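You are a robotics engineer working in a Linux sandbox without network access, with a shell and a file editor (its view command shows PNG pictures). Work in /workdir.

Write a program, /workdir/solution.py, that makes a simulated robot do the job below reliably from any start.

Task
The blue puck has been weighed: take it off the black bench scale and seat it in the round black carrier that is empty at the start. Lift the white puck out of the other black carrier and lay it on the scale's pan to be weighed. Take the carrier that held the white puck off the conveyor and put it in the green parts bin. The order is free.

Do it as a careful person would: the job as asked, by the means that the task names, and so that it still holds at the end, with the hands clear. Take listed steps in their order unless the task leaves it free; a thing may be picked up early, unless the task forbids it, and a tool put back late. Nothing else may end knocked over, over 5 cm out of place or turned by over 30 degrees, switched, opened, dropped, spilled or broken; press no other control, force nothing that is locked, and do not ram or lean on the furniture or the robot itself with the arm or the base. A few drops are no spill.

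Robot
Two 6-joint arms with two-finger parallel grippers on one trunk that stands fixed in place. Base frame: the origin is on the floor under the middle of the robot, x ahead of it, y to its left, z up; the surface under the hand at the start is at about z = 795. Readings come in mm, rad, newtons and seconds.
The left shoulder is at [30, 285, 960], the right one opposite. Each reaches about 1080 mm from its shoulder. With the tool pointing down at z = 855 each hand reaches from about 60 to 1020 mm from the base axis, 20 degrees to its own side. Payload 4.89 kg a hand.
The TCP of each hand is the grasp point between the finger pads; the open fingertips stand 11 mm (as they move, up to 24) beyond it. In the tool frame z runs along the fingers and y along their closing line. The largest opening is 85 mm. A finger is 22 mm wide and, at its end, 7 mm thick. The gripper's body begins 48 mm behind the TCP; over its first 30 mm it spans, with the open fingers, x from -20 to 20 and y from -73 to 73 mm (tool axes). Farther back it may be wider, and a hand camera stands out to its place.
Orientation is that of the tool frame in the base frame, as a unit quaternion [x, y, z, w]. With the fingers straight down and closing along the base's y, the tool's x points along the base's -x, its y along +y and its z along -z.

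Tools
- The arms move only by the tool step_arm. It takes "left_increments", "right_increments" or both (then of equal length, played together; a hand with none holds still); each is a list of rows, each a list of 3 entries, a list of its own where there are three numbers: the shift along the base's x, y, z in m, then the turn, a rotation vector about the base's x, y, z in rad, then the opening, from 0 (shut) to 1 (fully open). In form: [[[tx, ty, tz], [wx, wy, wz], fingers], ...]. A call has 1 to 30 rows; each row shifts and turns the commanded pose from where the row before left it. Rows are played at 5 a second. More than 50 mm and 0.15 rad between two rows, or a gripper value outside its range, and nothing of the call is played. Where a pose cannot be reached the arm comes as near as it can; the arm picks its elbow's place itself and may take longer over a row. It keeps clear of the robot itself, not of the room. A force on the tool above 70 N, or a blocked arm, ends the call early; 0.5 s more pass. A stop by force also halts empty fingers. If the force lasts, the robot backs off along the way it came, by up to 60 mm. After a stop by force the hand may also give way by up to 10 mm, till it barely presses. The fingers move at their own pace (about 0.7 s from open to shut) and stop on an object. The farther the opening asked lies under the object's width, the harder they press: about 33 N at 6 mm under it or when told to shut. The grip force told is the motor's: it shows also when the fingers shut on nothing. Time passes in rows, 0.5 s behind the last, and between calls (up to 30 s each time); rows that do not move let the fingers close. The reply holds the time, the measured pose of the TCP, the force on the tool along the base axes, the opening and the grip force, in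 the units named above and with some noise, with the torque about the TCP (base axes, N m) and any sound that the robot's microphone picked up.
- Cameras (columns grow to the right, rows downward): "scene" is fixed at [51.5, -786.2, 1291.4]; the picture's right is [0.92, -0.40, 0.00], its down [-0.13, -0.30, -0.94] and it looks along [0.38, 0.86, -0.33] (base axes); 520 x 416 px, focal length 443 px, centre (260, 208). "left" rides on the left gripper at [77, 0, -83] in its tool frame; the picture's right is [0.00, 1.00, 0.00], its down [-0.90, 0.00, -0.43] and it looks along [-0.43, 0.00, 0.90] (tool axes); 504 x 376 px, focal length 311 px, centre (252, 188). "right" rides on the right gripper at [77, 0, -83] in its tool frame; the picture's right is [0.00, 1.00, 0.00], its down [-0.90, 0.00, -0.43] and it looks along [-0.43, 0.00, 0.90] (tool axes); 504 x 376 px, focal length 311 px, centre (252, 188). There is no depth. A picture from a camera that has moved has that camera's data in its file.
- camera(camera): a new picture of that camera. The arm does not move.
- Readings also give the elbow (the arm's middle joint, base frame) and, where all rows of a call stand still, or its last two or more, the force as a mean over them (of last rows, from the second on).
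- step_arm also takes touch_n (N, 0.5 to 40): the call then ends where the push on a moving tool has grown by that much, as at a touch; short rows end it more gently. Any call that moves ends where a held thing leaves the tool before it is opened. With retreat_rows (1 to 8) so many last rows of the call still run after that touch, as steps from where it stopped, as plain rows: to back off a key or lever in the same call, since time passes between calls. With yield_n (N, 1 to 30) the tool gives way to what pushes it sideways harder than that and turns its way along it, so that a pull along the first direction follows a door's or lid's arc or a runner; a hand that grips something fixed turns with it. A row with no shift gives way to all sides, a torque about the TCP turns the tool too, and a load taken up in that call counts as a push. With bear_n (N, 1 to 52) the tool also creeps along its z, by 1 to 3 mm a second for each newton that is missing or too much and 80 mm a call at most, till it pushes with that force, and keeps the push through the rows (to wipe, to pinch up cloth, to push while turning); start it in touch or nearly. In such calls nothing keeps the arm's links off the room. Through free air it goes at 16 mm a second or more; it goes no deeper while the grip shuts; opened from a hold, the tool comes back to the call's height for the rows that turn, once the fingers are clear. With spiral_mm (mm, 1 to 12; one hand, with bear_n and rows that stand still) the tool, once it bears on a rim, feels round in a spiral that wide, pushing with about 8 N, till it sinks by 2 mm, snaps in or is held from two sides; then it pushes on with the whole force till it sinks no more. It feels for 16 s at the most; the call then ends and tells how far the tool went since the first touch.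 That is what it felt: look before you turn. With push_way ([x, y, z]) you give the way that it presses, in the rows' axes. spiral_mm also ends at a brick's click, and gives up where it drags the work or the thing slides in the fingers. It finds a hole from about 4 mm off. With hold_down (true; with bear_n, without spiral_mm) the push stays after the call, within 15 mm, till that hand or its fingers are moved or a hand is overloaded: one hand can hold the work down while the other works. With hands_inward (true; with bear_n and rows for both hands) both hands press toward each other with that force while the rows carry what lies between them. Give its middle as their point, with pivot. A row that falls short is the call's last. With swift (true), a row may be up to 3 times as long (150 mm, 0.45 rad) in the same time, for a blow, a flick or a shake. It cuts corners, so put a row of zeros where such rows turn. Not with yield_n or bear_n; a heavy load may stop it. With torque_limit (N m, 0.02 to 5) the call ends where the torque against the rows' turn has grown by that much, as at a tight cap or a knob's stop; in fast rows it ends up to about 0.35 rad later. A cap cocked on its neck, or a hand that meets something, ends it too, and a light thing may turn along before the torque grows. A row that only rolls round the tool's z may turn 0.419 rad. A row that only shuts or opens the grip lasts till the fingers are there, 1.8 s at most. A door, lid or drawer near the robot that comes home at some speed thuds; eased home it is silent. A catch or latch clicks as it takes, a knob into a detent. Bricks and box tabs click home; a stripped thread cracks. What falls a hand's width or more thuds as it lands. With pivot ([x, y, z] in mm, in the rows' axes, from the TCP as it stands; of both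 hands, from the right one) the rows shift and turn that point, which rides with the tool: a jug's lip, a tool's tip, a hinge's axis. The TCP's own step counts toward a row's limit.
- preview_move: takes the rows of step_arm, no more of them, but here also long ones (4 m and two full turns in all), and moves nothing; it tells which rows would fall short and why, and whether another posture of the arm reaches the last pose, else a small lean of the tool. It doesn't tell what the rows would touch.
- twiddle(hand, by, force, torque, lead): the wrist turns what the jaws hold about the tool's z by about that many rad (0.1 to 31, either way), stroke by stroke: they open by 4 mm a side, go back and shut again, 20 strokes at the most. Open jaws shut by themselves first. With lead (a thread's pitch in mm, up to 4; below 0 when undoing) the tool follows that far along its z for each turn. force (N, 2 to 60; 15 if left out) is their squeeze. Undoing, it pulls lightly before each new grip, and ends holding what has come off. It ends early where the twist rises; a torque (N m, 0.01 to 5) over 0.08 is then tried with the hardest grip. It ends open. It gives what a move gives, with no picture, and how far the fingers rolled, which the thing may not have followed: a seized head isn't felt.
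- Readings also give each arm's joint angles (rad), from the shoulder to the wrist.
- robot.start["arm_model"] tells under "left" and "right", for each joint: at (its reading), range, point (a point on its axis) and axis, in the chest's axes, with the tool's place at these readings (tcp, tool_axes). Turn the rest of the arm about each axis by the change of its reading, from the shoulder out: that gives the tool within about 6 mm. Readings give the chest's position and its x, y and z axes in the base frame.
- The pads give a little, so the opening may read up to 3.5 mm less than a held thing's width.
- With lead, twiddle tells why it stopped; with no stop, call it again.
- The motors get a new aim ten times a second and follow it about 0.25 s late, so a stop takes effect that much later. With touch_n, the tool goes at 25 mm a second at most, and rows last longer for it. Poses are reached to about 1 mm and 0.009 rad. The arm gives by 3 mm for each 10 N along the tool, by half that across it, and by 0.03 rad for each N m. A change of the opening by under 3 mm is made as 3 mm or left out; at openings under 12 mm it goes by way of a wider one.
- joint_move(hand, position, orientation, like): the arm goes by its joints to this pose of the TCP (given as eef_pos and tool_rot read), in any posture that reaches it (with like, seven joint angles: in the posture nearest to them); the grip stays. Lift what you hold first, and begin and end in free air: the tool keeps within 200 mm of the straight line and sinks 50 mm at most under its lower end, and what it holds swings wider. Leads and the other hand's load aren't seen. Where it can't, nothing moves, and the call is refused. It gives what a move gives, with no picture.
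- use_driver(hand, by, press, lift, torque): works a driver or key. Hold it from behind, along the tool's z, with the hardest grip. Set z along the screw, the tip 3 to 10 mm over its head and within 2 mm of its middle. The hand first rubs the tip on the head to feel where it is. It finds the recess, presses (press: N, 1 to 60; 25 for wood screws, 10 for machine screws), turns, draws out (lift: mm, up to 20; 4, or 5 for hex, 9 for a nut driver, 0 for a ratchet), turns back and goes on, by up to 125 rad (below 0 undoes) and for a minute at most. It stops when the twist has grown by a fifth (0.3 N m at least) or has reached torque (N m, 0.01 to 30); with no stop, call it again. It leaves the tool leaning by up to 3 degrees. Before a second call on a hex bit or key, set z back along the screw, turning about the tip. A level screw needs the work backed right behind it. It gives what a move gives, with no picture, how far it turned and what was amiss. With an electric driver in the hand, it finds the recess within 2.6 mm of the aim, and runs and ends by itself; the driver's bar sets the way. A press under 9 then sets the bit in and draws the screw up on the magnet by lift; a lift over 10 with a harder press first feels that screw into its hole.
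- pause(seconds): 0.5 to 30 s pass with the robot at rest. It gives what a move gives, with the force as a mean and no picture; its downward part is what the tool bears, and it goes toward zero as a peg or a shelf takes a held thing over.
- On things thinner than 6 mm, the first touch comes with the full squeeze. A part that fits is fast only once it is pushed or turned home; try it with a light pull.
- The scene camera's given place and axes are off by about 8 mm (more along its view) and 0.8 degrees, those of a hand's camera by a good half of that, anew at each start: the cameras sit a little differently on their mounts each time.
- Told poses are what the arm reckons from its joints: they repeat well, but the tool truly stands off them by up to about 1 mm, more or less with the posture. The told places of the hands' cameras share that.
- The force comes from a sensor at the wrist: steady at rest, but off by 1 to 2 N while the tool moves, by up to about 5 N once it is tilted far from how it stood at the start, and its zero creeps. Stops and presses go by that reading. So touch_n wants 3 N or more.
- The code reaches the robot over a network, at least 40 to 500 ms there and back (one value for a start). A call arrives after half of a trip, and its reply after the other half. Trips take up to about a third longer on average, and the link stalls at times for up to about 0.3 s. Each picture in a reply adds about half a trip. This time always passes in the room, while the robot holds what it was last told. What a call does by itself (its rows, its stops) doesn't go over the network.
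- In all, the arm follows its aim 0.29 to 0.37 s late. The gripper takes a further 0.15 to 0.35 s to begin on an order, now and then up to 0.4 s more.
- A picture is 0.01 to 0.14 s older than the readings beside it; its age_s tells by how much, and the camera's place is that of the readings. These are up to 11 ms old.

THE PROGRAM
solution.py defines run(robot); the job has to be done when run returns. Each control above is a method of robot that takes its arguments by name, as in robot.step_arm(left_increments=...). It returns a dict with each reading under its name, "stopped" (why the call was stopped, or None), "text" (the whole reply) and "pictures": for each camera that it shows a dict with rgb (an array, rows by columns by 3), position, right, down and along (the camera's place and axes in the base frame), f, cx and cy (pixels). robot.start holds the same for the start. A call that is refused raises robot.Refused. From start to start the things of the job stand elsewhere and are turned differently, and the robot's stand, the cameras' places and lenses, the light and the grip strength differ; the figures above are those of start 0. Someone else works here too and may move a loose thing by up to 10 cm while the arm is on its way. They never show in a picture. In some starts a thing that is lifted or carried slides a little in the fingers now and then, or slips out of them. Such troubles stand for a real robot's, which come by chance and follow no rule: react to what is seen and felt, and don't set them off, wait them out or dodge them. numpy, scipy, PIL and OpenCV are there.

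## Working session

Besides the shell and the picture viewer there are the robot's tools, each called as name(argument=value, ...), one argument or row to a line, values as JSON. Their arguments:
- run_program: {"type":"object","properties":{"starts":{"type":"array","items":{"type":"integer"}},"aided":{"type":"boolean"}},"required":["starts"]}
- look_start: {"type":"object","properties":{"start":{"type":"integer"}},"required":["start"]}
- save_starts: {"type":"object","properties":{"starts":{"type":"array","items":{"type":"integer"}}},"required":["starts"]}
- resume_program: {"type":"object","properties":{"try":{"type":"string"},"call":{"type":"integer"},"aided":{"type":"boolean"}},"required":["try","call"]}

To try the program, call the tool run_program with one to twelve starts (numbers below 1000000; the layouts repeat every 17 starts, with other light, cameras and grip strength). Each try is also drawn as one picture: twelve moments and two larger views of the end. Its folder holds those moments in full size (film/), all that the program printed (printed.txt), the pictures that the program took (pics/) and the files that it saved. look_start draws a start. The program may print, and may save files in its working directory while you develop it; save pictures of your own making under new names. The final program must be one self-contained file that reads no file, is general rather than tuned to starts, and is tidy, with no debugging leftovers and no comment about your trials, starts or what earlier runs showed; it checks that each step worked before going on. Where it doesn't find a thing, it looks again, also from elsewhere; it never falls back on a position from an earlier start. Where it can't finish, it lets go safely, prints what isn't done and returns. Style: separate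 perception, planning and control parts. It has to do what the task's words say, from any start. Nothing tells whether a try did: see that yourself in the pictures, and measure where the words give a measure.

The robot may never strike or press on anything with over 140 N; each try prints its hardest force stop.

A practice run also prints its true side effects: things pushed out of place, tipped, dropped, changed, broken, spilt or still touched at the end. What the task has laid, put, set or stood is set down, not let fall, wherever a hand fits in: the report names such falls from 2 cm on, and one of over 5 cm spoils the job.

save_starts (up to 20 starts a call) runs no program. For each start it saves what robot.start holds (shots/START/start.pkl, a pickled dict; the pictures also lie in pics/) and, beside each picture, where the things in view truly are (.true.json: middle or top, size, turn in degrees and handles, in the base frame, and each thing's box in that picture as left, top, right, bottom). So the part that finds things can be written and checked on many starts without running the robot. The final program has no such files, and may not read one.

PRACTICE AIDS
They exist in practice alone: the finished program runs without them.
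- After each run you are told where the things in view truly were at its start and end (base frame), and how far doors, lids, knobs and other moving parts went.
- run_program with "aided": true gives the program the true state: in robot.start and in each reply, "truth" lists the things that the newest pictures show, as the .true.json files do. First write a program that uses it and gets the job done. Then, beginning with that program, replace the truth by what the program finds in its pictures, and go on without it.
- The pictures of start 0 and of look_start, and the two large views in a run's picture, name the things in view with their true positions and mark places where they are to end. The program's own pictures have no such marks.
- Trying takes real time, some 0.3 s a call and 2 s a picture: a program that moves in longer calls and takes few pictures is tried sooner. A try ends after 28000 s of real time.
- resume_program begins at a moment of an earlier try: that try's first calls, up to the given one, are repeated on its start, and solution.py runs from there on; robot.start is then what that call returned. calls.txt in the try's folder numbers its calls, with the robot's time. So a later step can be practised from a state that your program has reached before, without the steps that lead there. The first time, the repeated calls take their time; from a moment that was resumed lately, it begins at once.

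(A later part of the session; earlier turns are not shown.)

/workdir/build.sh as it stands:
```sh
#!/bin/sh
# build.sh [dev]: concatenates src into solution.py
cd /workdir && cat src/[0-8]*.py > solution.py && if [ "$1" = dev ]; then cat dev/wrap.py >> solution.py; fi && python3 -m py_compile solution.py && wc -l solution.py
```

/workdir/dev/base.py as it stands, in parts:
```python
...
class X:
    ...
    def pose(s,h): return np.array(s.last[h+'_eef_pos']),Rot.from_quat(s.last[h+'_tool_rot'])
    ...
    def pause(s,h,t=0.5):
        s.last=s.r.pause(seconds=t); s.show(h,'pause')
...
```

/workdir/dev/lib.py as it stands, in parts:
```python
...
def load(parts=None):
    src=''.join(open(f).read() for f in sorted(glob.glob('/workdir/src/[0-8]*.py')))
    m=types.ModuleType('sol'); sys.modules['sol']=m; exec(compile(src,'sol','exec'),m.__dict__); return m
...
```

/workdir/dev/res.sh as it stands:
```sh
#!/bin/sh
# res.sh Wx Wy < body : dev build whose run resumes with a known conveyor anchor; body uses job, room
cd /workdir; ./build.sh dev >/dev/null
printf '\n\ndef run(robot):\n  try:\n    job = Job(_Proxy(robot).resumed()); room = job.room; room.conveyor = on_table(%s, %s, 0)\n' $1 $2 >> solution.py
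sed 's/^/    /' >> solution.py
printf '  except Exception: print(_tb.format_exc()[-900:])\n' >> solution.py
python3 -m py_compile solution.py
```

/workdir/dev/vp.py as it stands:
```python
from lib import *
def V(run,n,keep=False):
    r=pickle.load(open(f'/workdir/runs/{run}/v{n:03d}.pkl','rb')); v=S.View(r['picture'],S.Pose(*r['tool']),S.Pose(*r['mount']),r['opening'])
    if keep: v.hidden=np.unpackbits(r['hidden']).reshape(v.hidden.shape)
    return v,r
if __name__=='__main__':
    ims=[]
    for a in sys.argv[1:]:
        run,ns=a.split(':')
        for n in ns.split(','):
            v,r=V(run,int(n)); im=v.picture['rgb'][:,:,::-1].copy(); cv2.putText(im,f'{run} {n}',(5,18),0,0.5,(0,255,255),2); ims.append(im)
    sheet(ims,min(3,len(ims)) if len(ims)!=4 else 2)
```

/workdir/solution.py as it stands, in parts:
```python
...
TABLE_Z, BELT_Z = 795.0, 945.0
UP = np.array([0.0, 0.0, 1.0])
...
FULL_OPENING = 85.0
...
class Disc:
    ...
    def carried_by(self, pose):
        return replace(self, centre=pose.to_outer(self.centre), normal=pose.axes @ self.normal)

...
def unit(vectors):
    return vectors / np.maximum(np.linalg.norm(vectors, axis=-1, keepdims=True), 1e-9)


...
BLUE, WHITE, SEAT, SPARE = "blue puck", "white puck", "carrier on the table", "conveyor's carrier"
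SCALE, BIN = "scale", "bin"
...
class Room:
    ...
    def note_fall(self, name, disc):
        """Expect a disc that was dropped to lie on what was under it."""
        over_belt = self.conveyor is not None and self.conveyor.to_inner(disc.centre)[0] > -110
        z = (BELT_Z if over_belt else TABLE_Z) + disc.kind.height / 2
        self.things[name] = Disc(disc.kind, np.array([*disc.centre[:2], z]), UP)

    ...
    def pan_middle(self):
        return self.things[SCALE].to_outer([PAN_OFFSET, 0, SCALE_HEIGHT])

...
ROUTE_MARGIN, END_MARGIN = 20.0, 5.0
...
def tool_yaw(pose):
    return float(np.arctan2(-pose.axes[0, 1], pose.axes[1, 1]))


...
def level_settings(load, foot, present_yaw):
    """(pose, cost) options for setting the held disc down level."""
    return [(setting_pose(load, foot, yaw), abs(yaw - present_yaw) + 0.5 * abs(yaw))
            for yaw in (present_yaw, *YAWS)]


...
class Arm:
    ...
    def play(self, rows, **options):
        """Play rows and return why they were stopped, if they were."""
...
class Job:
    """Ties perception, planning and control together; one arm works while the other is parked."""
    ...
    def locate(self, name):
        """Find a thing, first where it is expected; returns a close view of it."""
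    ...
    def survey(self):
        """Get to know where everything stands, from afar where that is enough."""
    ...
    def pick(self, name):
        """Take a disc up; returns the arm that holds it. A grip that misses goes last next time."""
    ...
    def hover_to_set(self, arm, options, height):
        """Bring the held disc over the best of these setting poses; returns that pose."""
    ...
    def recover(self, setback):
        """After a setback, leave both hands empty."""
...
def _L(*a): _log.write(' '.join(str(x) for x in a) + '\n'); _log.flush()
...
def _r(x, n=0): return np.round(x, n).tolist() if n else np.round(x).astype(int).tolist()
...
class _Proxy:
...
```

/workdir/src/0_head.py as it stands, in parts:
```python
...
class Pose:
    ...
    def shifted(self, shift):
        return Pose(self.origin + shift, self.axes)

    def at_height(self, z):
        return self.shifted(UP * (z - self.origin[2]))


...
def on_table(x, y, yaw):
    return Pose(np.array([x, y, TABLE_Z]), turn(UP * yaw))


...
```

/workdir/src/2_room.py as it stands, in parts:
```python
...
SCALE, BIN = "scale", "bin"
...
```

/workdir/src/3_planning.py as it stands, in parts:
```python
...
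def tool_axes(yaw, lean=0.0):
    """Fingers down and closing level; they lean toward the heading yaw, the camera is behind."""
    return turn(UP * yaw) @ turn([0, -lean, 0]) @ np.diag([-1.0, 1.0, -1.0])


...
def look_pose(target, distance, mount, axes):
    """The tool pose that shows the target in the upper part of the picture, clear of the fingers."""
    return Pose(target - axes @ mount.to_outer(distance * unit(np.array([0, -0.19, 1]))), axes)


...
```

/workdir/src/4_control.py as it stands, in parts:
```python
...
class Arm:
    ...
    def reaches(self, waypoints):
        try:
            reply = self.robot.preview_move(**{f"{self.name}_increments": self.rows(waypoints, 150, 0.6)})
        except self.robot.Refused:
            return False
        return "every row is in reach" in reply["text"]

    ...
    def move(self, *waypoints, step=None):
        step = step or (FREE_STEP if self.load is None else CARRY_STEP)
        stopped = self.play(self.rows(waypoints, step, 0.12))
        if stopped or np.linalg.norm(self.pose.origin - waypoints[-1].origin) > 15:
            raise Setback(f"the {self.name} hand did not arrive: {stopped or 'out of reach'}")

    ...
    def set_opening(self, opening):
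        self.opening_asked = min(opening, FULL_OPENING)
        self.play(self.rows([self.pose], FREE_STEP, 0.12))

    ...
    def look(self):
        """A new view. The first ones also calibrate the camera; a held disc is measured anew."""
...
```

View /workdir/dev/z.png

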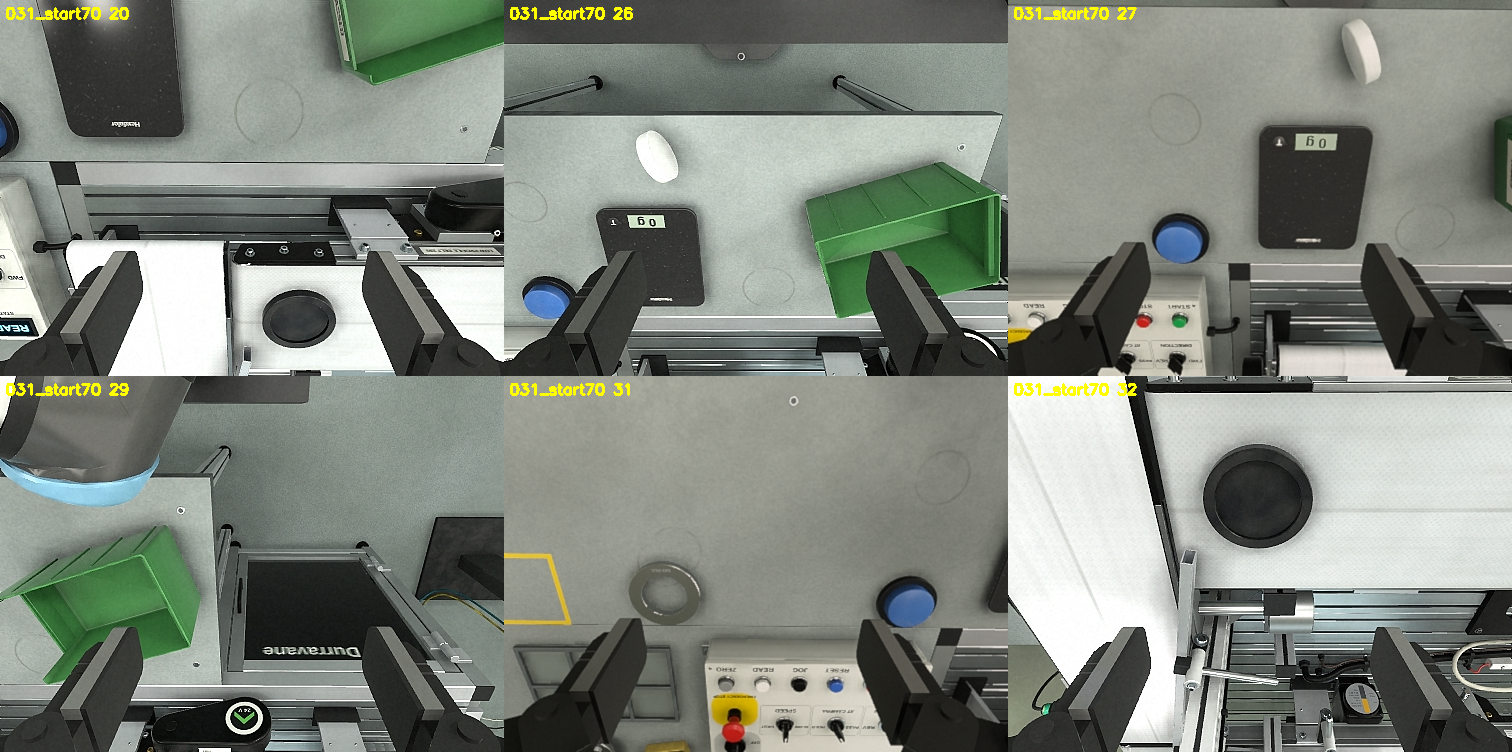

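```bash
cd /workdir; cat > dev/exp_drop.py <<'EOF'


def run(robot):
  try:
    import random
    P = _Proxy(robot); job = Job(P); room = job.room
    job.survey()
    rnd = random.Random(int(abs(robot.start['left_eef_pos'][0])*1000) + int(robot.start['pictures']['left']['rgb'].sum()))
    W = room.conveyor.origin
    for name in (WHITE, SPARE):
      for i in range(5):
        try:
            job.locate(name)
            arm = job.pick(name)
            if i:
                foot = W + UP*(BELT_Z - TABLE_Z + (8 if name == WHITE else 0)) + [-10, 0, 0]
                job.hover_to_set(arm, level_settings(arm.load, foot, tool_yaw(arm.pose)), ROUTE_MARGIN)
            goal = room.pan_middle() if name == WHITE else room.things[BIN].origin
            c = arm.load.carried_by(arm.pose).centre
            way = unit((goal - c) * [1, 1, 0]); R = arm.load.kind.radius
            xdrop = W[0] - 105 - rnd.uniform(-10, R)
            dist = (xdrop - c[0]) / way[0]
            n = max(1, int(round((dist - 55) / 30)))
            rows = [[(way * (dist - 55) / n / 1000).tolist(), [0, 0, 0], 0.0]] * n
            rows += [[(way * 0.03).tolist(), [0, 0, 0], 1.0 if name == WHITE else 0.35]] * 4
            arm.opening_asked = FULL_OPENING if name == WHITE else 30
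            held = arm.load; arm.load = None
            arm.play(rows)
            room.note_fall(name, held.carried_by(arm.pose))
            P.pause(seconds=4)
            _L('DROP', name, round(xdrop - W[0]))
            job.locate(name)
            d = room.things[name]
            _L('FOUND', name, _r(d.centre - W), round(np.degrees(d.tilt)), [t for t in P.truth if t['name'] == ('puck' if name == WHITE else 'puck carrier') and np.linalg.norm(np.array(t['centre']) - d.centre) < 20])
        except Impasse as e:
            _L('IMPASSE', name, e); job.recover(e); break
        except Missed as e:
            _L('MISSED', name, e); job.recover(e); break
        except Setback as e:
            job.recover(e)
  except Exception: print(_tb.format_exc()[-900:])
def print(*a): _L('PRINT', *a)
EOF
./build.sh dev; cat dev/exp_drop.py >> solution.py; python3 -m py_compile solution.py; ls shots/0; python3 -c "
import json,glob
print(open(glob.glob('shots/0/**/*left*.true.json',recursive=True)[0]).read()[:700])"
```

```text
1561 solution.py
pics
start.pkl
{"time_s": 0.0, "things": [{"name": "puck", "centre": [488.0, -135.0, 822.0], "size": [76.0, 76.0, 19.0], "yaw": -90.0, "tilt": 0, "foot_top_z": [813.0, 832.0], "box": [21, 107, 75, 154]}, {"name": "carrier", "top": [266.0, -159.0, 803.0], "size": [79.0, 79.0], "yaw": 57.0}, {"name": "puck", "centre": [796.0, 114.0, 963.0], "size": [76.0, 76.0, 19.0], "yaw": -90.0, "tilt": 0, "foot_top_z": [953.0, 972.0], "box": [176, 313, 222, 353]}, {"name": "bench scale pan", "top": [488.0, -135.0, 813.0], "size": [146.0, 140.0], "yaw": -90.0}, {"name": "puck carrier", "centre": [796.0, 114.0, 952.0], "size": [100.0, 100.0, 13.0], "yaw": -90.0, "tilt": 0, "foot_top_z": [945.0, 958.0], "box": [170, 303, 22
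```

run_program(
  starts=[0,1,2,3,4,5,6,7],
  aided=true,
)

```text
start 0: the program ran to its end; ended at 165 s after 130 calls; force stops 0; side effects: puck was dropped, not set down; picture: runs/032_start0/film.png
truly, at the start (base frame, mm): puck middle [488.0, -135.0, 822.0], turned -90.0 degrees; carrier top [266.0, -159.0, 803.0], turned 57.0 degrees; puck middle [796.0, 114.0, 963.0], turned -90.0 degrees; bench scale pan top [488.0, -135.0, 813.0], turned -90.0 degrees; puck carrier middle [796.0, 114.0, 952.0], turned -90.0 degrees; good bin top [332.0, 181.0, 799.0], turned -175.0 degrees; start button middle [689.0, -355.0, 874.0], slid to -0.0 (shut 0.0, open 4.0); stop button middle [689.0, -417.0, 874.0], slid to -0.0 (shut 0.0, open 4.0); reset button middle [689.0, -479.0, 874.0], slid to -0.0 (shut 0.0, open 4.0); direction switch middle [790.0, -370.0, 881.0], turned to -30.0 degrees (shut -30.0, open 30.0); jog button middle [689.0, -541.0, 874.0], slid to -0.0 (shut 0.0, open 4.0); camera hold switch middle [790.0, -465.0, 881.0], turned to -30.0 degrees (shut -30.0, open 30.0); parts bin middle [332.0, 181.0, 857.0], turned -175.0 degrees; read button middle [689.0, -603.0, 874.0], slid to -0.0 (shut 0.0, open 4.0); speed dial middle [790.0, -560.0, 881.0], turned to 0.0 degrees (shut -60.0, open 60.0); bench scale middle [470.0, -135.0, 804.0], turned -90.0 degrees
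truly, at the end (base frame, mm): puck middle [488.0, -135.0, 822.0], turned -90.0 degrees; carrier top [266.0, -159.0, 803.0], turned 57.0 degrees; puck middle [590.0, 66.0, 804.0], turned -95.0 degrees; bench scale pan top [488.0, -135.0, 813.0], turned -90.0 degrees; puck carrier middle [681.0, 121.0, 801.0], turned -91.0 degrees; parts bin middle [332.0, 181.0, 857.0], turned -175.0 degrees; bench scale middle [470.0, -135.0, 804.0], turned -90.0 degrees; start button middle [689.0, -355.0, 874.0], slid to -0.0 (shut 0.0, open 4.0); bench scale tare button middle [384.0, -190.0, 814.0], slid to -0.0 (shut 0.0, open 2.0)
truly, parts that move: start button slides from 0 (shut) to 4 (open) mm: -0 at the start, -0 to -0 on the way, -0 at the end; stop button slides from 0 (shut) to 4 (open) mm: -0 at the start, -0 to -0 on the way, -0 at the end; reset button slides from 0 (shut) to 4 (open) mm: -0 at the start, -0 to -0 on the way, -0 at the end; direction switch turns from -30 (shut) to 30 (open) degrees: -30 at the start, -30 to -30 on the way, -30 at the end; jog button slides from 0 (shut) to 4 (open) mm: -0 at the start, -0 to -0 on the way, -0 at the end; camera hold switch turns from -30 (shut) to 30 (open) degrees: -30 at the start, -30 to -30 on the way, -30 at the end; read button slides from 0 (shut) to 4 (open) mm: -0 at the start, -0 to -0 on the way, -0 at the end; speed dial turns from -60 (shut) to 60 (open) degrees: 0 at the start, 0 to 0 on the way, 0 at the end

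start 1: the program ran to its end; ended at 243 s after 172 calls; force stops 0; side effects: none; picture: runs/032_start1/film.png
truly, at the start (base frame, mm): puck middle [538.0, -35.0, 822.0], turned -90.0 degrees; carrier top [451.0, -211.0, 803.0], turned -15.0 degrees; puck middle [846.0, 214.0, 963.0], turned -90.0 degrees; bench scale pan top [538.0, -35.0, 813.0], turned -90.0 degrees; puck carrier middle [846.0, 214.0, 952.0], turned -90.0 degrees; good bin top [486.0, 321.0, 799.0], turned -37.0 degrees; parts bin middle [486.0, 321.0, 857.0], turned -37.0 degrees; bench scale tare button middle [434.0, -90.0, 814.0], slid to -0.0 (shut 0.0, open 2.0); puck carrier middle [451.0, -211.0, 801.0], turned -15.0 degrees
truly, at the end (base frame, mm): puck middle [538.0, -35.0, 822.0], turned -90.0 degrees; carrier top [451.0, -211.0, 803.0], turned -15.0 degrees; bench scale pan top [538.0, -35.0, 813.0], turned -90.0 degrees; puck carrier middle [768.0, 225.0, 801.0], turned 19.0 degrees; parts bin middle [486.0, 321.0, 857.0], turned -37.0 degrees; ring gauge middle [605.0, -670.0, 802.0], turned -90.0 degrees
truly, parts that move: bench scale tare button slides from 0 (shut) to 2 (open) mm: -0 at the start, -0 to -0 on the way, -0 at the end; stop button slides from 0 (shut) to 4 (open) mm: -0 at the start, -0 to -0 on the way, -0 at the end; reset button slides from 0 (shut) to 4 (open) mm: -0 at the start, -0 to -0 on the way, -0 at the end; start button slides from 0 (shut) to 4 (open) mm: -0 at the start, -0 to -0 on the way, -0 at the end; jog button slides from 0 (shut) to 4 (open) mm: -0 at the start, -0 to -0 on the way, -0 at the end; read button slides from 0 (shut) to 4 (open) mm: -0 at the start, -0 to -0 on the way, -0 at the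 end; direction switch turns from -30 (shut) to 30 (open) degrees: -30 at the start, -30 to -30 on the way, -30 at the end; camera hold switch turns from -30 (shut) to 30 (open) degrees: -30 at the start, -30 to -30 on the way, -30 at the end

start 2: the program ran to its end; ended at 239 s after 163 calls; force stops 0; side effects: puck was dropped, not set down; picture: runs/032_start2/film.png
truly, at the start (base frame, mm): puck middle [538.0, -135.0, 822.0], turned -90.0 degrees; carrier top [617.0, -356.0, 803.0], turned 138.0 degrees; puck middle [846.0, 114.0, 963.0], turned -90.0 degrees; bench scale pan top [538.0, -135.0, 813.0], turned -90.0 degrees; puck carrier middle [846.0, 114.0, 952.0], turned -90.0 degrees; good bin top [435.0, 261.0, 799.0], turned 18.0 degrees; bench scale tare button middle [434.0, -190.0, 814.0], slid to -0.0 (shut 0.0, open 2.0); puck carrier middle [617.0, -356.0, 801.0], turned 138.0 degrees; start button middle [739.0, -355.0, 874.0], slid to -0.0 (shut 0.0, open 4.0); bench scale middle [520.0, -135.0, 804.0], turned -90.0 degrees; parts bin middle [435.0, 261.0, 857.0], turned 18.0 degrees; stop button middle [739.0, -417.0, 874.0], slid to -0.0 (shut 0.0, open 4.0); reset button middle [739.0, -479.0, 874.0], slid to -0.0 (shut 0.0, open 4.0)
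truly, at the end (base frame, mm): puck middle [538.0, -135.0, 822.0], turned -90.0 degrees; carrier top [617.0, -356.0, 803.0], turned 138.0 degrees; puck middle [714.0, 33.0, 833.0], turned -94.0 degrees; bench scale pan top [538.0, -135.0, 813.0], turned -90.0 degrees; puck carrier middle [763.0, 146.0, 952.0], turned -85.0 degrees; good bin top [435.0, 261.0, 799.0], turned 18.0 degrees; parts bin middle [435.0, 261.0, 857.0], turned 18.0 degrees; start button middle [739.0, -355.0, 874.0], slid to -0.0 (shut 0.0, open 4.0); bench scale middle [520.0, -135.0, 804.0], turned -90.0 degrees; puck carrier middle [617.0, -356.0, 801.0], turned 138.0 degrees
truly, parts that move: bench scale tare button slides from 0 (shut) to 2 (open) mm: -0 at the start, -0 to -0 on the way, -0 at the end; start button slides from 0 (shut) to 4 (open) mm: -0 at the start, -0 to -0 on the way, -0 at the end; stop button slides from 0 (shut) to 4 (open) mm: -0 at the start, -0 to -0 on the way, -0 at the end; reset button slides from 0 (shut) to 4 (open) mm: -0 at the start, -0 to -0 on the way, -0 at the end; read button slides from 0 (shut) to 4 (open) mm: -0 at the start, -0 to -0 on the way, -0 at the end; direction switch turns from -30 (shut) to 30 (open) degrees: -30 at the start, -30 to -30 on the way, -30 at the end; camera hold switch turns from -30 (shut) to 30 (open) degrees: -30 at the start, -30 to -30 on the way, -30 at the end; speed dial turns from -60 (shut) to 60 (open) degrees: 0 at the start, 0 to 0 on the way, 0 at the end

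start 3: the program ran to its end; ended at 156 s after 117 calls; force stops 0; side effects: puck was dropped, not set down; picture: runs/032_start3/film.png
truly, at the start (base frame, mm): puck middle [538.0, -85.0, 822.0], turned -90.0 degrees; carrier top [483.0, -320.0, 803.0], turned -7.0 degrees; puck middle [846.0, 164.0, 963.0], turned -90.0 degrees; bench scale pan top [538.0, -85.0, 813.0], turned -90.0 degrees; puck carrier middle [846.0, 164.0, 952.0], turned -90.0 degrees; good bin top [488.0, 154.0, 799.0], turned -163.0 degrees; parts bin middle [488.0, 154.0, 857.0], turned -163.0 degrees; bench scale tare button middle [434.0, -140.0, 814.0], slid to -0.0 (shut 0.0, open 2.0); start button middle [739.0, -305.0, 874.0], slid to -0.0 (shut 0.0, open 4.0); bench scale middle [520.0, -85.0, 804.0], turned -90.0 degrees; puck carrier middle [483.0, -320.0, 801.0], turned -7.0 degrees; stop button middle [739.0, -367.0, 874.0], slid to -0.0 (shut 0.0, open 4.0)
truly, at the end (base frame, mm): puck middle [538.0, -85.0, 822.0], turned -90.0 degrees; carrier top [483.0, -320.0, 803.0], turned -7.0 degrees; puck middle [695.0, 78.0, 804.0], turned -95.0 degrees; bench scale pan top [538.0, -85.0, 813.0], turned -90.0 degrees; puck carrier middle [796.0, 164.0, 801.0], turned -88.0 degrees; good bin top [488.0, 154.0, 799.0], turned -163.0 degrees; parts bin middle [488.0, 154.0, 857.0], turned -163.0 degrees
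truly, parts that move: bench scale tare button slides from 0 (shut) to 2 (open) mm: -0 at the start, -0 to -0 on the way, -0 at the end; start button slides from 0 (shut) to 4 (open) mm: -0 at the start, -0 to -0 on the way, -0 at the end; stop button slides from 0 (shut) to 4 (open) mm: -0 at the start, -0 to -0 on the way, -0 at the end; reset button slides from 0 (shut) to 4 (open) mm: -0 at the start, -0 to -0 on the way, -0 at the end; jog button slides from 0 (shut) to 4 (open) mm: -0 at the start, -0 to -0 on the way, -0 at the end; direction switch turns from -30 (shut) to 30 (open) degrees: -30 at the start, -30 to -30 on the way, -30 at the end; camera hold switch turns from -30 (shut) to 30 (open) degrees: -30 at the start, -30 to -30 on the way, -30 at the end; zero button slides from 0 (shut) to 4 (open) mm: -0 at the start, -0 to -0 on the way, -0 at the end

start 4: the program ran to its end; ended at 216 s after 154 calls; force stops 0; side effects: none; picture: runs/032_start4/film.png
truly, at the start (base frame, mm): puck middle [538.0, -35.0, 822.0], turned -90.0 degrees; carrier top [428.0, -229.0, 803.0], turned 11.0 degrees; puck middle [846.0, 214.0, 963.0], turned -90.0 degrees; bench scale pan top [538.0, -35.0, 813.0], turned -90.0 degrees; puck carrier middle [846.0, 214.0, 952.0], turned -90.0 degrees; good bin top [465.0, 367.0, 799.0], turned 145.0 degrees; parts bin middle [465.0, 367.0, 857.0], turned 145.0 degrees; bench scale tare button middle [434.0, -90.0, 814.0], slid to -0.0 (shut 0.0, open 2.0)
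truly, at the end (base frame, mm): puck middle [538.0, -35.0, 822.0], turned -90.0 degrees; carrier top [428.0, -229.0, 803.0], turned 11.0 degrees; puck middle [615.0, 240.0, 804.0], turned -130.0 degrees; bench scale pan top [538.0, -35.0, 813.0], turned -90.0 degrees; puck carrier middle [584.0, 324.0, 801.0], turned -130.0 degrees; good bin top [465.0, 367.0, 799.0], turned 145.0 degrees; parts bin middle [465.0, 367.0, 857.0], turned 145.0 degrees; bench scale middle [520.0, -35.0, 804.0], turned -90.0 degrees; stop button middle [739.0, -317.0, 874.0], slid to -0.0 (shut 0.0, open 4.0); reset button middle [739.0, -379.0, 874.0], slid to -0.0 (shut 0.0, open 4.0); start button middle [739.0, -255.0, 874.0], slid to -0.0 (shut 0.0, open 4.0); jog button middle [739.0, -441.0, 874.0], slid to -0.0 (shut 0.0, open 4.0); read button middle [739.0, -503.0, 874.0], slid to -0.0 (shut 0.0, open 4.0); puck carrier middle [428.0, -229.0, 801.0], turned 11.0 degrees; bench scale tare button middle [434.0, -90.0, 814.0], slid to -0.0 (shut 0.0, open 2.0)
truly, parts that move: bench scale tare button slides from 0 (shut) to 2 (open) mm: -0 at the start, -0 to -0 on the way, -0 at the end; stop button slides from 0 (shut) to 4 (open) mm: -0 at the start, -0 to -0 on the way, -0 at the end; reset button slides from 0 (shut) to 4 (open) mm: -0 at the start, -0 to -0 on the way, -0 at the end; start button slides from 0 (shut) to 4 (open) mm: -0 at the start, -0 to -0 on the way, -0 at the end; jog button slides from 0 (shut) to 4 (open) mm: -0 at the start, -0 to -0 on the way, -0 at the end; read button slides from 0 (shut) to 4 (open) mm: -0 at the start, -0 to -0 on the way, -0 at the end; direction switch turns from -30 (shut) to 30 (open) degrees: -30 at the start, -30 to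 -30 on the way, -30 at the end

start 5: the program ran to its end; ended at 98 s after 85 calls; force stops 0; side effects: puck was dropped, not set down; picture: runs/032_start5/film.png
truly, at the start (base frame, mm): puck middle [588.0, -85.0, 822.0], turned -90.0 degrees; carrier top [688.0, -290.0, 803.0], turned 123.0 degrees; puck middle [896.0, 164.0, 963.0], turned -90.0 degrees; bench scale pan top [588.0, -85.0, 813.0], turned -90.0 degrees; puck carrier middle [896.0, 164.0, 952.0], turned -90.0 degrees; good bin top [485.0, 375.0, 799.0], turned -174.0 degrees; parts bin middle [485.0, 375.0, 857.0], turned -174.0 degrees; bench scale tare button middle [484.0, -140.0, 814.0], slid to -0.0 (shut 0.0, open 2.0); bench scale middle [570.0, -85.0, 804.0], turned -90.0 degrees
truly, at the end (base frame, mm): puck middle [588.0, -85.0, 822.0], turned -90.0 degrees; carrier top [688.0, -290.0, 803.0], turned 123.0 degrees; puck middle [800.0, 69.0, 804.0], turned -97.0 degrees; bench scale pan top [588.0, -85.0, 813.0], turned -90.0 degrees; puck carrier middle [805.0, 208.0, 951.0], turned -84.0 degrees; parts bin middle [485.0, 375.0, 857.0], turned -174.0 degrees; stop button middle [789.0, -367.0, 874.0], slid to -0.0 (shut 0.0, open 4.0); reset button middle [789.0, -429.0, 874.0], slid to -0.0 (shut 0.0, open 4.0); start button middle [789.0, -305.0, 874.0], slid to -0.0 (shut 0.0, open 4.0); jog button middle [789.0, -491.0, 874.0], slid to -0.0 (shut 0.0, open 4.0); bench scale middle [570.0, -85.0, 804.0], turned -90.0 degrees; read button middle [789.0, -553.0, 874.0], slid to -0.0 (shut 0.0, open 4.0); puck carrier middle [688.0, -290.0, 801.0], turned 123.0 degrees
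truly, parts that move: bench scale tare button slides from 0 (shut) to 2 (open) mm: -0 at the start, -0 to -0 on the way, -0 at the end; stop button slides from 0 (shut) to 4 (open) mm: -0 at the start, -0 to -0 on the way, -0 at the end; reset button slides from 0 (shut) to 4 (open) mm: -0 at the start, -0 to -0 on the way, -0 at the end; start button slides from 0 (shut) to 4 (open) mm: -0 at the start, -0 to -0 on the way, -0 at the end; jog button slides from 0 (shut) to 4 (open) mm: -0 at the start, -0 to -0 on the way, -0 at the end; read button slides from 0 (shut) to 4 (open) mm: -0 at the start, -0 to -0 on the way, -0 at the end; direction switch turns from -30 (shut) to 30 (open) degrees: -30 at the start, -30 to -30 on the way, -30 at the end

start 6: the program ran to its end; ended at 195 s after 162 calls; force stops 0; side effects: none; picture: runs/032_start6/film.png
truly, at the start (base frame, mm): puck middle [588.0, -85.0, 822.0], turned -90.0 degrees; carrier top [606.0, -272.0, 803.0], turned -81.0 degrees; puck middle [896.0, 164.0, 963.0], turned -90.0 degrees; bench scale pan top [588.0, -85.0, 813.0], turned -90.0 degrees; puck carrier middle [896.0, 164.0, 952.0], turned -90.0 degrees; good bin top [487.0, 167.0, 799.0], turned 57.0 degrees; bench scale tare button middle [484.0, -140.0, 814.0], slid to -0.0 (shut 0.0, open 2.0); parts bin middle [487.0, 167.0, 857.0], turned 57.0 degrees; bench scale middle [570.0, -85.0, 804.0], turned -90.0 degrees
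truly, at the end (base frame, mm): puck middle [588.0, -85.0, 822.0], turned -90.0 degrees; carrier top [606.0, -272.0, 803.0], turned -81.0 degrees; puck middle [692.0, 64.0, 804.0], turned -59.0 degrees; bench scale pan top [588.0, -85.0, 813.0], turned -90.0 degrees; puck carrier middle [825.0, 162.0, 801.0], turned -98.0 degrees; parts bin middle [487.0, 167.0, 857.0], turned 57.0 degrees; bench scale middle [570.0, -85.0, 804.0], turned -90.0 degrees; stop button middle [789.0, -367.0, 874.0], slid to -0.0 (shut 0.0, open 4.0); reset button middle [789.0, -429.0, 874.0], slid to -0.0 (shut 0.0, open 4.0); start button middle [789.0, -305.0, 874.0], slid to -0.0 (shut 0.0, open 4.0); puck carrier middle [606.0, -272.0, 801.0], turned -81.0 degrees
truly, parts that move: bench scale tare button slides from 0 (shut) to 2 (open) mm: -0 at the start, -0 to -0 on the way, -0 at the end; stop button slides from 0 (shut) to 4 (open) mm: -0 at the start, -0 to -0 on the way, -0 at the end; reset button slides from 0 (shut) to 4 (open) mm: -0 at the start, -0 to -0 on the way, -0 at the end; start button slides from 0 (shut) to 4 (open) mm: -0 at the start, -0 to -0 on the way, -0 at the end; direction switch turns from -30 (shut) to 30 (open) degrees: -30 at the start, -30 to -30 on the way, -30 at the end

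start 7: the program ran to its end; ended at 192 s after 153 calls; force stops 0; side effects: puck was dropped, not set down; picture: runs/032_start7/film.png
truly, at the start (base frame, mm): puck middle [538.0, -35.0, 822.0], turned -90.0 degrees; carrier top [484.0, -203.0, 803.0], turned 0.0 degrees; puck middle [846.0, 214.0, 963.0], turned -90.0 degrees; bench scale pan top [538.0, -35.0, 813.0], turned -90.0 degrees; puck carrier middle [846.0, 214.0, 952.0], turned -90.0 degrees; good bin top [395.0, 380.0, 799.0], turned -2.0 degrees; bench scale tare button middle [434.0, -90.0, 814.0], slid to -0.0 (shut 0.0, open 2.0); parts bin middle [395.0, 380.0, 857.0], turned -2.0 degrees; start button middle [739.0, -255.0, 874.0], slid to -0.0 (shut 0.0, open 4.0); bench scale middle [520.0, -35.0, 804.0], turned -90.0 degrees; puck carrier middle [484.0, -203.0, 801.0], turned 0.0 degrees; reset button middle [739.0, -379.0, 874.0], slid to -0.0 (shut 0.0, open 4.0); direction switch middle [840.0, -270.0, 881.0], turned to -30.0 degrees (shut -30.0, open 30.0)
truly, at the end (base frame, mm): puck middle [538.0, -35.0, 822.0], turned -90.0 degrees; carrier top [484.0, -203.0, 803.0], turned 0.0 degrees; puck middle [643.0, 123.0, 804.0], turned -4.0 degrees; bench scale pan top [538.0, -35.0, 813.0], turned -90.0 degrees; puck carrier middle [877.0, 290.0, 952.0], turned -94.0 degrees; start button middle [739.0, -255.0, 874.0], slid to -0.0 (shut 0.0, open 4.0); bench scale middle [520.0, -35.0, 804.0], turned -90.0 degrees; puck carrier middle [484.0, -203.0, 801.0], turned 0.0 degrees
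truly, parts that move: bench scale tare button slides from 0 (shut) to 2 (open) mm: -0 at the start, -0 to -0 on the way, -0 at the end; start button slides from 0 (shut) to 4 (open) mm: -0 at the start, -0 to -0 on the way, -0 at the end; reset button slides from 0 (shut) to 4 (open) mm: -0 at the start, -0 to -0 on the way, -0 at the end; direction switch turns from -30 (shut) to 30 (open) degrees: -30 at the start, -30 to -30 on the way, -30 at the end; stop button slides from 0 (shut) to 4 (open) mm: -0 at the start, -0 to -0 on the way, -0 at the end; jog button slides from 0 (shut) to 4 (open) mm: -0 at the start, -0 to -0 on the way, -0 at the end; camera hold switch turns from -30 (shut) to 30 (open) degrees: -30 at the start, -30 to -30 on the way, -30 at the end
```

```bash
cd /workdir
cat > dev/drops.py <<'EOF'
import sys,glob,re
for d in sorted(glob.glob('/workdir/runs/'+sys.argv[1]+'_*')):
    L=open(d+'/log.txt').read().split('\n'); out=[]; c=0
    for l in L:
        m=re.match(r'(\d+) ',l)
        if m: c=m.group(1)
        if l.startswith('DROP'): out.append(f"\n   c{c} {l[5:10]} x{l.split()[-1]}")
        elif l.startswith('FOUND'):
            t=re.search(r"'tilt': (\d+)",l); out.append(re.search(r'\[.*?\] \d+',l).group(0).replace(' ','')[:-1].split(']')[0]+']'+(' tilt'+t.group(1) if t else ' ?'))
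        elif l.startswith(('IMPASSE','MISSED')): out.append(l[:4]+':'+l[-28:])
        elif 'slipped' in l: out.append('slip')
    print(d.split('_')[-1],' '.join(out))
EOF
python3 dev/drops.py 032
```

```text
start0 
   c32 white x-118 [-215,-54,11] tilt180 
   c113 conve x-133 [-113,6,4] tilt180 MISS:wn to the conveyor's carrier
start1 
   c32 white x-120 IMPA:e puck is nowhere to be seen 
   c106 conve x-118 IMPA:arrier is nowhere to be seen
start2 
   c32 white x-119 IMPA:e puck is nowhere to be seen 
   c112 conve x-151 [-39,14,157] tilt0 
   c140 conve x-115 [-80,28,156] tilt0 MISS:issed the conveyor's carrier
start3 
   c32 white x-131 [-152,-87,9] tilt180 IMPA:nd can get at the white puck 
   c57 conve x-131 IMPA:arrier is nowhere to be seen
start4 
   c32 white x-123 [-221,-54,9] tilt180 
   c116 conve x-153 [-263,110,6] tilt180 MISS:wn to the conveyor's carrier
start5 
   c34 white x-141 [-98,-96,10] tilt180 IMPA:nd can get at the white puck 
   c60 conve x-119 [-86,39,156] tilt0 MISS:issed the conveyor's carrier
start6 
   c37 white x-96 [-68,-53,168] tilt11 slip 
   c130 conve x-102 [-86,2,157] tilt0 MISS:issed the conveyor's carrier
start7 
   c32 white x-123 [-198,-188,20] tilt19 slip 
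   c112 conve x-150 [-47,18,156] tilt0 slip MISS:issed the conveyor's carrier
```

```bash
cd /workdir; for s in 2 5 6 7; do echo == $s; grep -B7 "^MISSED" runs/032_start$s/log.txt | cut -c1-190; done
```

```text
== 2
156 t229.4 left 9  [727.5, 164.0, 1010.5] yaw 60 tip 0 F [-0.2, -0.2, 0.4] o 24.8 
157 PIC 34 left [727.2, 164.4, 1011.0]  | puck[538, -135, 822] carrier[617, -356, 803] puck[714, 33, 833]90 K[765, 142, 952] bin[435, 261, 857] S[520, -135, 804] K[617, -356, 801]
   spot conveyor's carrier [764.9, 141.9, 952.3] tilt 0 sup 0.93 0.0s
158 t230.9 left 1  [726.8, 163.6, 1011.8] yaw 60 tip 0 F [-0.2, -0.5, -0.1] o 24.8 
159 t234.3 left 13 {'touch_n': 4.0} [726.9, 163.6, 974.1] yaw 60 tip 0 F [-1.2, -0.7, 1.2] o 24.8 
160 t235.4 left 1  [726.9, 163.6, 974.1] yaw 60 tip 0 F [-0.8, -0.2, 1.3] o 24.8 
161 t236.8 left 1  [726.9, 163.6, 974.1] yaw 60 tip 0 F [-0.4, 0.0, 0.4] o 0.0 
MISSED conveyor's carrier the fingers missed the conveyor's carrier
== 5
78 t88.1 left 9  [774.3, 226.1, 1010.1] yaw 60 tip 0 F [-0.6, 0.1, -0.1] o 25.7 
79 PIC 16 left [774.0, 226.2, 1010.0]  | puck[588, -85, 822] carrier[688, -290, 803] puck[800, 69, 804]180 K[811, 204, 952] bin[485, 375, 857] S[570, -85, 804] K[688, -290, 801]
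   spot conveyor's carrier [810.9, 204.3, 951.5] tilt 0 sup 0.97 0.1s
80 t89.3 left 1  [772.4, 225.8, 1011.8] yaw 60 tip 0 F [-0.3, -0.4, -0.2] o 25.7 
81 t92.7 left 13 {'touch_n': 4.0} [772.6, 226.0, 972.4] yaw 60 tip 1 F [-0.1, 0.5, 0.4] o 25.7 
82 t93.7 left 1  [772.7, 226.0, 972.6] yaw 60 tip 0 F [-0.2, 0.3, 0.3] o 25.7 
83 t95.3 left 1  [772.7, 226.0, 972.6] yaw 60 tip 0 F [-0.9, -0.1, -0.3] o 0.0 
MISSED conveyor's carrier the fingers missed the conveyor's carrier
== 6
155 t185.4 left 9  [773.5, 189.3, 1011.2] yaw 60 tip 0 F [-0.1, -0.4, 0.6] o 25.0 
156 PIC 28 left [773.9, 189.5, 1010.6]  | puck[588, -85, 822] carrier[606, -272, 803] puck[692, 64, 804] K[811, 167, 952] bin[487, 167, 857] S[570, -85, 804] K[606, -272, 801]
   spot conveyor's carrier [811.5, 167.7, 951.5] tilt 0 sup 0.92 0.0s
157 t186.7 left 1  [773.6, 189.4, 1011.9] yaw 60 tip 0 F [0.5, -0.3, 0.3] o 25.0 
158 t190.0 left 13 {'touch_n': 4.0} [773.6, 189.3, 972.5] yaw 60 tip 1 F [-0.3, 0.0, 0.7] o 25.0 
159 t191.0 left 1  [773.5, 189.4, 973.6] yaw 60 tip 1 F [0.0, -0.7, 1.0] o 25.0 
160 t192.6 left 1  [773.5, 189.4, 973.6] yaw 60 tip 1 F [-0.7, 0.0, 1.4] o 0.0 
MISSED conveyor's carrier the fingers missed the conveyor's carrier
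== 7
146 t182.3 left 9  [794.7, 195.1, 1011.0] yaw -60 tip 0 F [0.3, -0.3, -0.3] o 25.2 
147 PIC 25 left [794.8, 195.2, 1010.7]  | puck[538, -35, 822] carrier[484, -203, 803] puck[643, 123, 804] K[837, 224, 952] S[520, -35, 804] K[484, -203, 801]
   spot conveyor's carrier [834.1, 220.2, 951.5] tilt 0 sup 0.96 0.0s
148 t183.4 left 1  [796.2, 197.5, 1010.9] yaw -60 tip 0 F [0.8, -0.3, 0.0] o 25.2 
149 t186.7 left 13 {'touch_n': 4.0} [796.2, 199.3, 973.2] yaw -60 tip 0 F [0.2, -0.4, 0.8] o 25.2 
150 t187.7 left 1  [796.2, 199.3, 973.3] yaw -60 tip 0 F [0.1, -0.3, 0.6] o 25.2 
151 t189.2 left 1  [796.2, 199.3, 973.3] yaw -60 tip 0 F [0.3, -0.2, 0.7] o 0.0 
MISSED conveyor's carrier the fingers missed the conveyor's carrier
```

```bash
cd /workdir; for s in 1 2 3; do echo == $s; grep -A4 "^DROP" runs/032_start$s/log.txt | grep "PIC\|DROP" | cut -c1-190; done; grep " PIC " runs/032_start1/log.txt | sed -n 8,12p | cut -c1-200;  grep " PIC " runs/032_start5/log.txt | tail -n 8 | cut -c1-60
```

```text
== 1
DROP white puck -120
35 PIC 7 left [682.1, 69.9, 1006.0]  | puck[538, -35, 822] carrier[451, -211, 803] puck[825, 111, 804]180 K[846, 214, 952] S[520, -35, 804] bin[486, 321, 857] K[451, -211, 801]
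DROP conveyor's carrier -118
110 PIC 23 left [671.8, 261.7, 1000.5]  | puck[538, -35, 822] carrier[451, -211, 803] puck[825, 111, 804]180 K[768, 225, 801]180 bin[486, 321, 857] S[520, -35, 804] K[451, -211, 801]
== 2
DROP white puck -119
35 PIC 7 left [679.0, -25.7, 1009.1]  | puck[538, -135, 822] carrier[617, -356, 803] puck[714, 33, 833]90 K[846, 114, 952] S[520, -135, 804] K[617, -356, 801] bin[435, 261, 857]
DROP conveyor's carrier -151
116 PIC 25 left [637.0, 187.4, 1004.4]  | puck[538, -135, 822] carrier[617, -356, 803] puck[714, 33, 833]90 K[807, 129, 952] bin[435, 261, 857] S[520, -135, 804] K[617, -356, 801]
DROP conveyor's carrier -115
144 PIC 30 left [674.2, 172.1, 1004.2]  | puck[538, -135, 822] carrier[617, -356, 803] puck[714, 33, 833]90 K[765, 142, 952] bin[435, 261, 857] S[520, -135, 804] K[617, -356, 801]
== 3
DROP white puck -131
35 PIC 7 left [672.7, 16.0, 1001.8]  | puck[538, -85, 822] carrier[483, -320, 803] puck[695, 78, 804]180 K[846, 164, 952] S[520, -85, 804] bin[488, 154, 857] K[483, -320, 801]
DROP conveyor's carrier -131
61 PIC 12 left [659.4, 159.7, 996.7]  | puck[538, -85, 822] carrier[483, -320, 803] puck[695, 78, 804]180 K[796, 164, 801] bin[488, 154, 857] S[520, -85, 804] K[483, -320, 801]
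35 PIC 7 left [682.1, 69.9, 1006.0]  | puck[538, -35, 822] carrier[451, -211, 803] puck[825, 111, 804]180 K[846, 214, 952] S[520, -35, 804] bin[486, 321, 857] K[451, -211, 801]
38 PIC 8 left [634.7, 70.0, 1190.7]  | puck[538, -35, 822] carrier[451, -211, 803] puck[825, 111, 804]180 K[846, 214, 952] S[520, -35, 804] K[451, -211, 801]
41 PIC 9 left [576.9, 44.9, 1170.4]  | puck[538, -35, 822] carrier[451, -211, 803] puck[825, 111, 804]180 K[846, 214, 952] S[520, -35, 804] K[451, -211, 801] bin[486, 321, 857]
45 PIC 10 left [756.1, 155.7, 1213.1]  | puck[538, -35, 822] carrier[451, -211, 803] puck[825, 111, 804]180 K[846, 214, 952] K[451, -211, 801]
50 PIC 11 left [695.9, -126.2, 1192.3]  | puck[538, -35, 822] carrier[451, -211, 803] puck[825, 111, 804]180 K[846, 214, 952] S[520, -35, 804] K[451, -211, 801]
43 PIC 9 left [806.6, 66.9, 1016.1]  | puck[588, -85, 822] c
49 PIC 10 left [819.9, 162.8, 1143.5]  | puck[588, -85, 822]
53 PIC 11 left [859.1, 141.5, 1009.1]  | puck[588, -85, 822]
64 PIC 12 left [727.7, 253.0, 1008.8]  | puck[588, -85, 822]
67 PIC 13 left [680.3, 252.8, 1193.9]  | puck[588, -85, 822]
71 PIC 14 left [778.4, 202.7, 1154.9]  | puck[588, -85, 822]
75 PIC 15 left [776.8, 202.5, 1156.3]  | puck[588, -85, 822]
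79 PIC 16 left [774.0, 226.2, 1010.0]  | puck[588, -85, 822]
```

```bash
cd /workdir; cat dev/lib.py | head -30; cd dev; python3 - <<'EOF'
from lib import *
from vp import V
import cv2
a=cv2.imread('/workdir/start0/pics/000_scene.png'); a=cv2.resize(a[150:330,120:400],None,fx=2.7,fy=2.7,interpolation=cv2.INTER_CUBIC)
import glob,re
L=[l for l in open('/workdir/runs/032_start1/log.txt') if ' PIC ' in l]
best=[l[:45] for l in L[23:]]; print('\n'.join(best))
cv2.imwrite('z.png',a)
EOF
```

```text
import sys,glob,pickle,json,numpy as np,cv2,types
def load(parts=None):
    src=''.join(open(f).read() for f in sorted(glob.glob('/workdir/src/[0-8]*.py')))
    m=types.ModuleType('sol'); sys.modules['sol']=m; exec(compile(src,'sol','exec'),m.__dict__); return m
S=load()
from scipy.spatial.transform import Rotation as Rot
def rec(f):
    r=pickle.load(open(f,'rb')); h=f[:-4].split('_')[-1]; return r,h,r['pictures'][h]
def toolpose(r,h): return S.Pose(np.array(r[h+'_eef_pos']),Rot.from_quat(r[h+'_tool_rot']).as_matrix())
def told_mount(run,h):
    ms=[]
    for f in sorted(glob.glob(f'{run}/p*_{h}.pkl')):
        r,h,p=rec(f); ms.append(toolpose(r,h).inverse()@S.camera_pose(p))
    return S.Pose(np.median([m.origin for m in ms],0),Rot.from_matrix([m.axes for m in ms]).mean().as_matrix())
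def view(f,told,mount):
    r,h,p=rec(f); return S.View(p,S.camera_pose(p)@told.inverse(),mount,r[h+'_opening']),r
def truth_discs(r):
    out=[];n=0
    for t in r.get('truth',[]):
        if t['name']=='puck': out.append(('puck',np.array(t['centre'],float),t['tilt'],t))
        if t['name'] in('puck carrier','carrier') and 'centre' in t: out.append(('carrier',np.array(t['centre'],float),t['tilt'],t))
    return out
def draw(v,discs,tag=''):
    im=v.picture['rgb'][:,:,::-1].copy(); im[v.hidden>0]=im[v.hidden>0]//2+np.array([40,0,40],np.uint8)
    for d in discs:
        px,n,sh=S.disc_outline(v,d)
        for q in px[sh]: cv2.circle(im,tuple(np.round(q).astype(int).tolist()),1,{'blue puck':(0,255,255),'white puck':(0,0,255),'carrier':(0,255,0)}[d.kind.name],-1)
    cv2.putText(im,tag,(5,18),0,0.5,(0,255,255),2); return im
def sheet(ims,cols=3,name='/workdir/dev/z.png',k=1):
    ims=list(ims)
110 PIC 23 left [671.8, 261.7, 1000.5]  | puc
113 PIC 24 left [622.9, 260.9, 1184.1]  | puc
116 PIC 25 left [577.6, 395.0, 1171.1]  | puc
119 PIC 26 left [577.5, 43.6, 1170.3]  | puck
122 PIC 27 left [779.3, 223.0, 989.8]  | puck
126 PIC 28 left [754.5, 154.9, 1214.2]  | puc
130 PIC 29 left [755.5, 415.8, 1214.3]  | puc
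133 PIC 30 left [357.0, 264.1, 1171.1]  | puc
136 PIC 31 left [783.3, 217.1, 991.7]  | puck
139 PIC 32 left [256.9, 474.0, 1171.3]  | puc
144 PIC 33 left [695.3, -124.2, 1188.8]  | pu
147 PIC 34 left [236.8, 46.4, 1172.0]  | puck
150 PIC 35 left [788.5, 220.9, 988.5]  | puck
155 PIC 36 right [377.1, -223.0, 1170.4]  | p
160 PIC 37 left [782.9, 229.0, 988.3]  | puck
165 PIC 38 right [578.6, -404.4, 1171.9]  | p
168 PIC 39 right [238.8, -353.1, 1171.3]  | p
171 PIC 40 right [409.1, -624.7, 1171.8]  | p
```

View /workdir/dev/z.png

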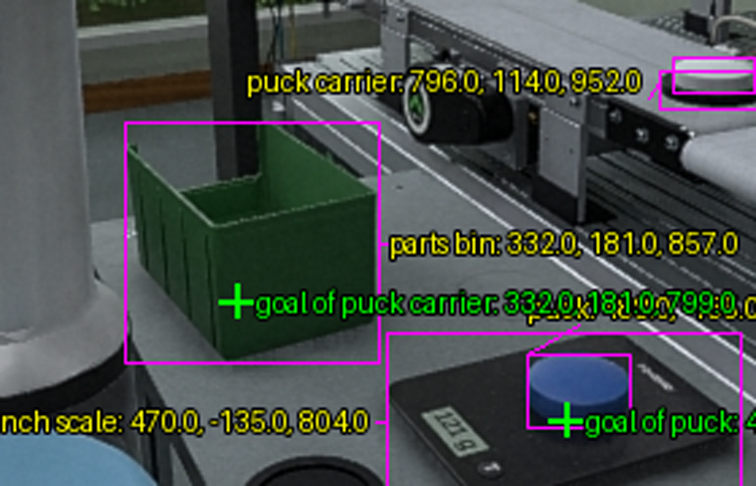

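```bash
cd /workdir; tail -n 2 runs/032_start5/calls.txt | cut -c1-150; dev/res.sh 896 164 <<'EOF'
room.things[SCALE] = on_table(570, -85, 0); room.things[BIN] = on_table(485, 375, np.radians(-174+90)); job.parked.add(job.right)
a = job.left; a.set_opening(85)
a.move(a.pose.shifted(100*UP))
for tgt, yaw, lean, d in (((790, 40, 860), 0, 60, 300), ((790, 40, 860), 0, 85, 300), ((790, 250, 860), 0.5, 85, 330), ((790, -60, 860), -0.3, 85, 330)):
    p = look_pose(np.array(tgt, float), d, a.mount, tool_axes(yaw, np.radians(lean)))
    p = p.at_height(max(p.origin[2], 960))
    if a.reaches([p]):
        a.move(p); a.look()
    else: print('no', p.origin)
EOF
```

```text
84 96.6 s step_arm
85 97.6 s step_arm
```

resume_program(
  try="032_start5",
  call=84,
  aided=true,
)

```text
start 5: the program ran to its end; ended at 110 s after 15 calls; force stops 0; side effects: puck was dropped, not set down; picture: runs/033_start5/film.png
truly, at the start (base frame, mm): puck middle [588.0, -85.0, 822.0], turned -90.0 degrees; carrier top [688.0, -290.0, 803.0], turned 123.0 degrees; puck middle [896.0, 164.0, 963.0], turned -90.0 degrees; bench scale pan top [588.0, -85.0, 813.0], turned -90.0 degrees; puck carrier middle [896.0, 164.0, 952.0], turned -90.0 degrees; good bin top [485.0, 375.0, 799.0], turned -174.0 degrees; parts bin middle [485.0, 375.0, 857.0], turned -174.0 degrees; bench scale tare button middle [484.0, -140.0, 814.0], slid to -0.0 (shut 0.0, open 2.0); bench scale middle [570.0, -85.0, 804.0], turned -90.0 degrees
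truly, at the end (base frame, mm): puck middle [588.0, -85.0, 822.0], turned -90.0 degrees; carrier top [688.0, -290.0, 803.0], turned 123.0 degrees; puck middle [800.0, 69.0, 804.0], turned -97.0 degrees; bench scale pan top [588.0, -85.0, 813.0], turned -90.0 degrees; puck carrier middle [803.0, 208.0, 951.0], turned -82.0 degrees; bench scale middle [570.0, -85.0, 804.0], turned -90.0 degrees; bench scale tare button middle [484.0, -140.0, 814.0], slid to -0.0 (shut 0.0, open 2.0); puck carrier middle [688.0, -290.0, 801.0], turned 123.0 degrees; parts bin middle [485.0, 375.0, 857.0], turned -174.0 degrees; start button middle [789.0, -305.0, 874.0], slid to -0.0 (shut 0.0, open 4.0); stop button middle [789.0, -367.0, 874.0], slid to -0.0 (shut 0.0, open 4.0); reset button middle [789.0, -429.0, 874.0], slid to -0.0 (shut 0.0, open 4.0); jog button middle [789.0, -491.0, 874.0], slid to -0.0 (shut 0.0, open 4.0); read button middle [789.0, -553.0, 874.0], slid to -0.0 (shut 0.0, open 4.0)
truly, parts that move: bench scale tare button slides from 0 (shut) to 2 (open) mm: -0 at the start, -0 to -0 on the way, -0 at the end; stop button slides from 0 (shut) to 4 (open) mm: -0 at the start, -0 to -0 on the way, -0 at the end; reset button slides from 0 (shut) to 4 (open) mm: -0 at the start, -0 to -0 on the way, -0 at the end; start button slides from 0 (shut) to 4 (open) mm: -0 at the start, -0 to -0 on the way, -0 at the end; jog button slides from 0 (shut) to 4 (open) mm: -0 at the start, -0 to -0 on the way, -0 at the end; read button slides from 0 (shut) to 4 (open) mm: -0 at the start, -0 to -0 on the way, -0 at the end; direction switch turns from -30 (shut) to 30 (open) degrees: -30 at the start, -30 to -30 on the way, -30 at the end
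no [580.99261672 133.73636946 960.        ]
```

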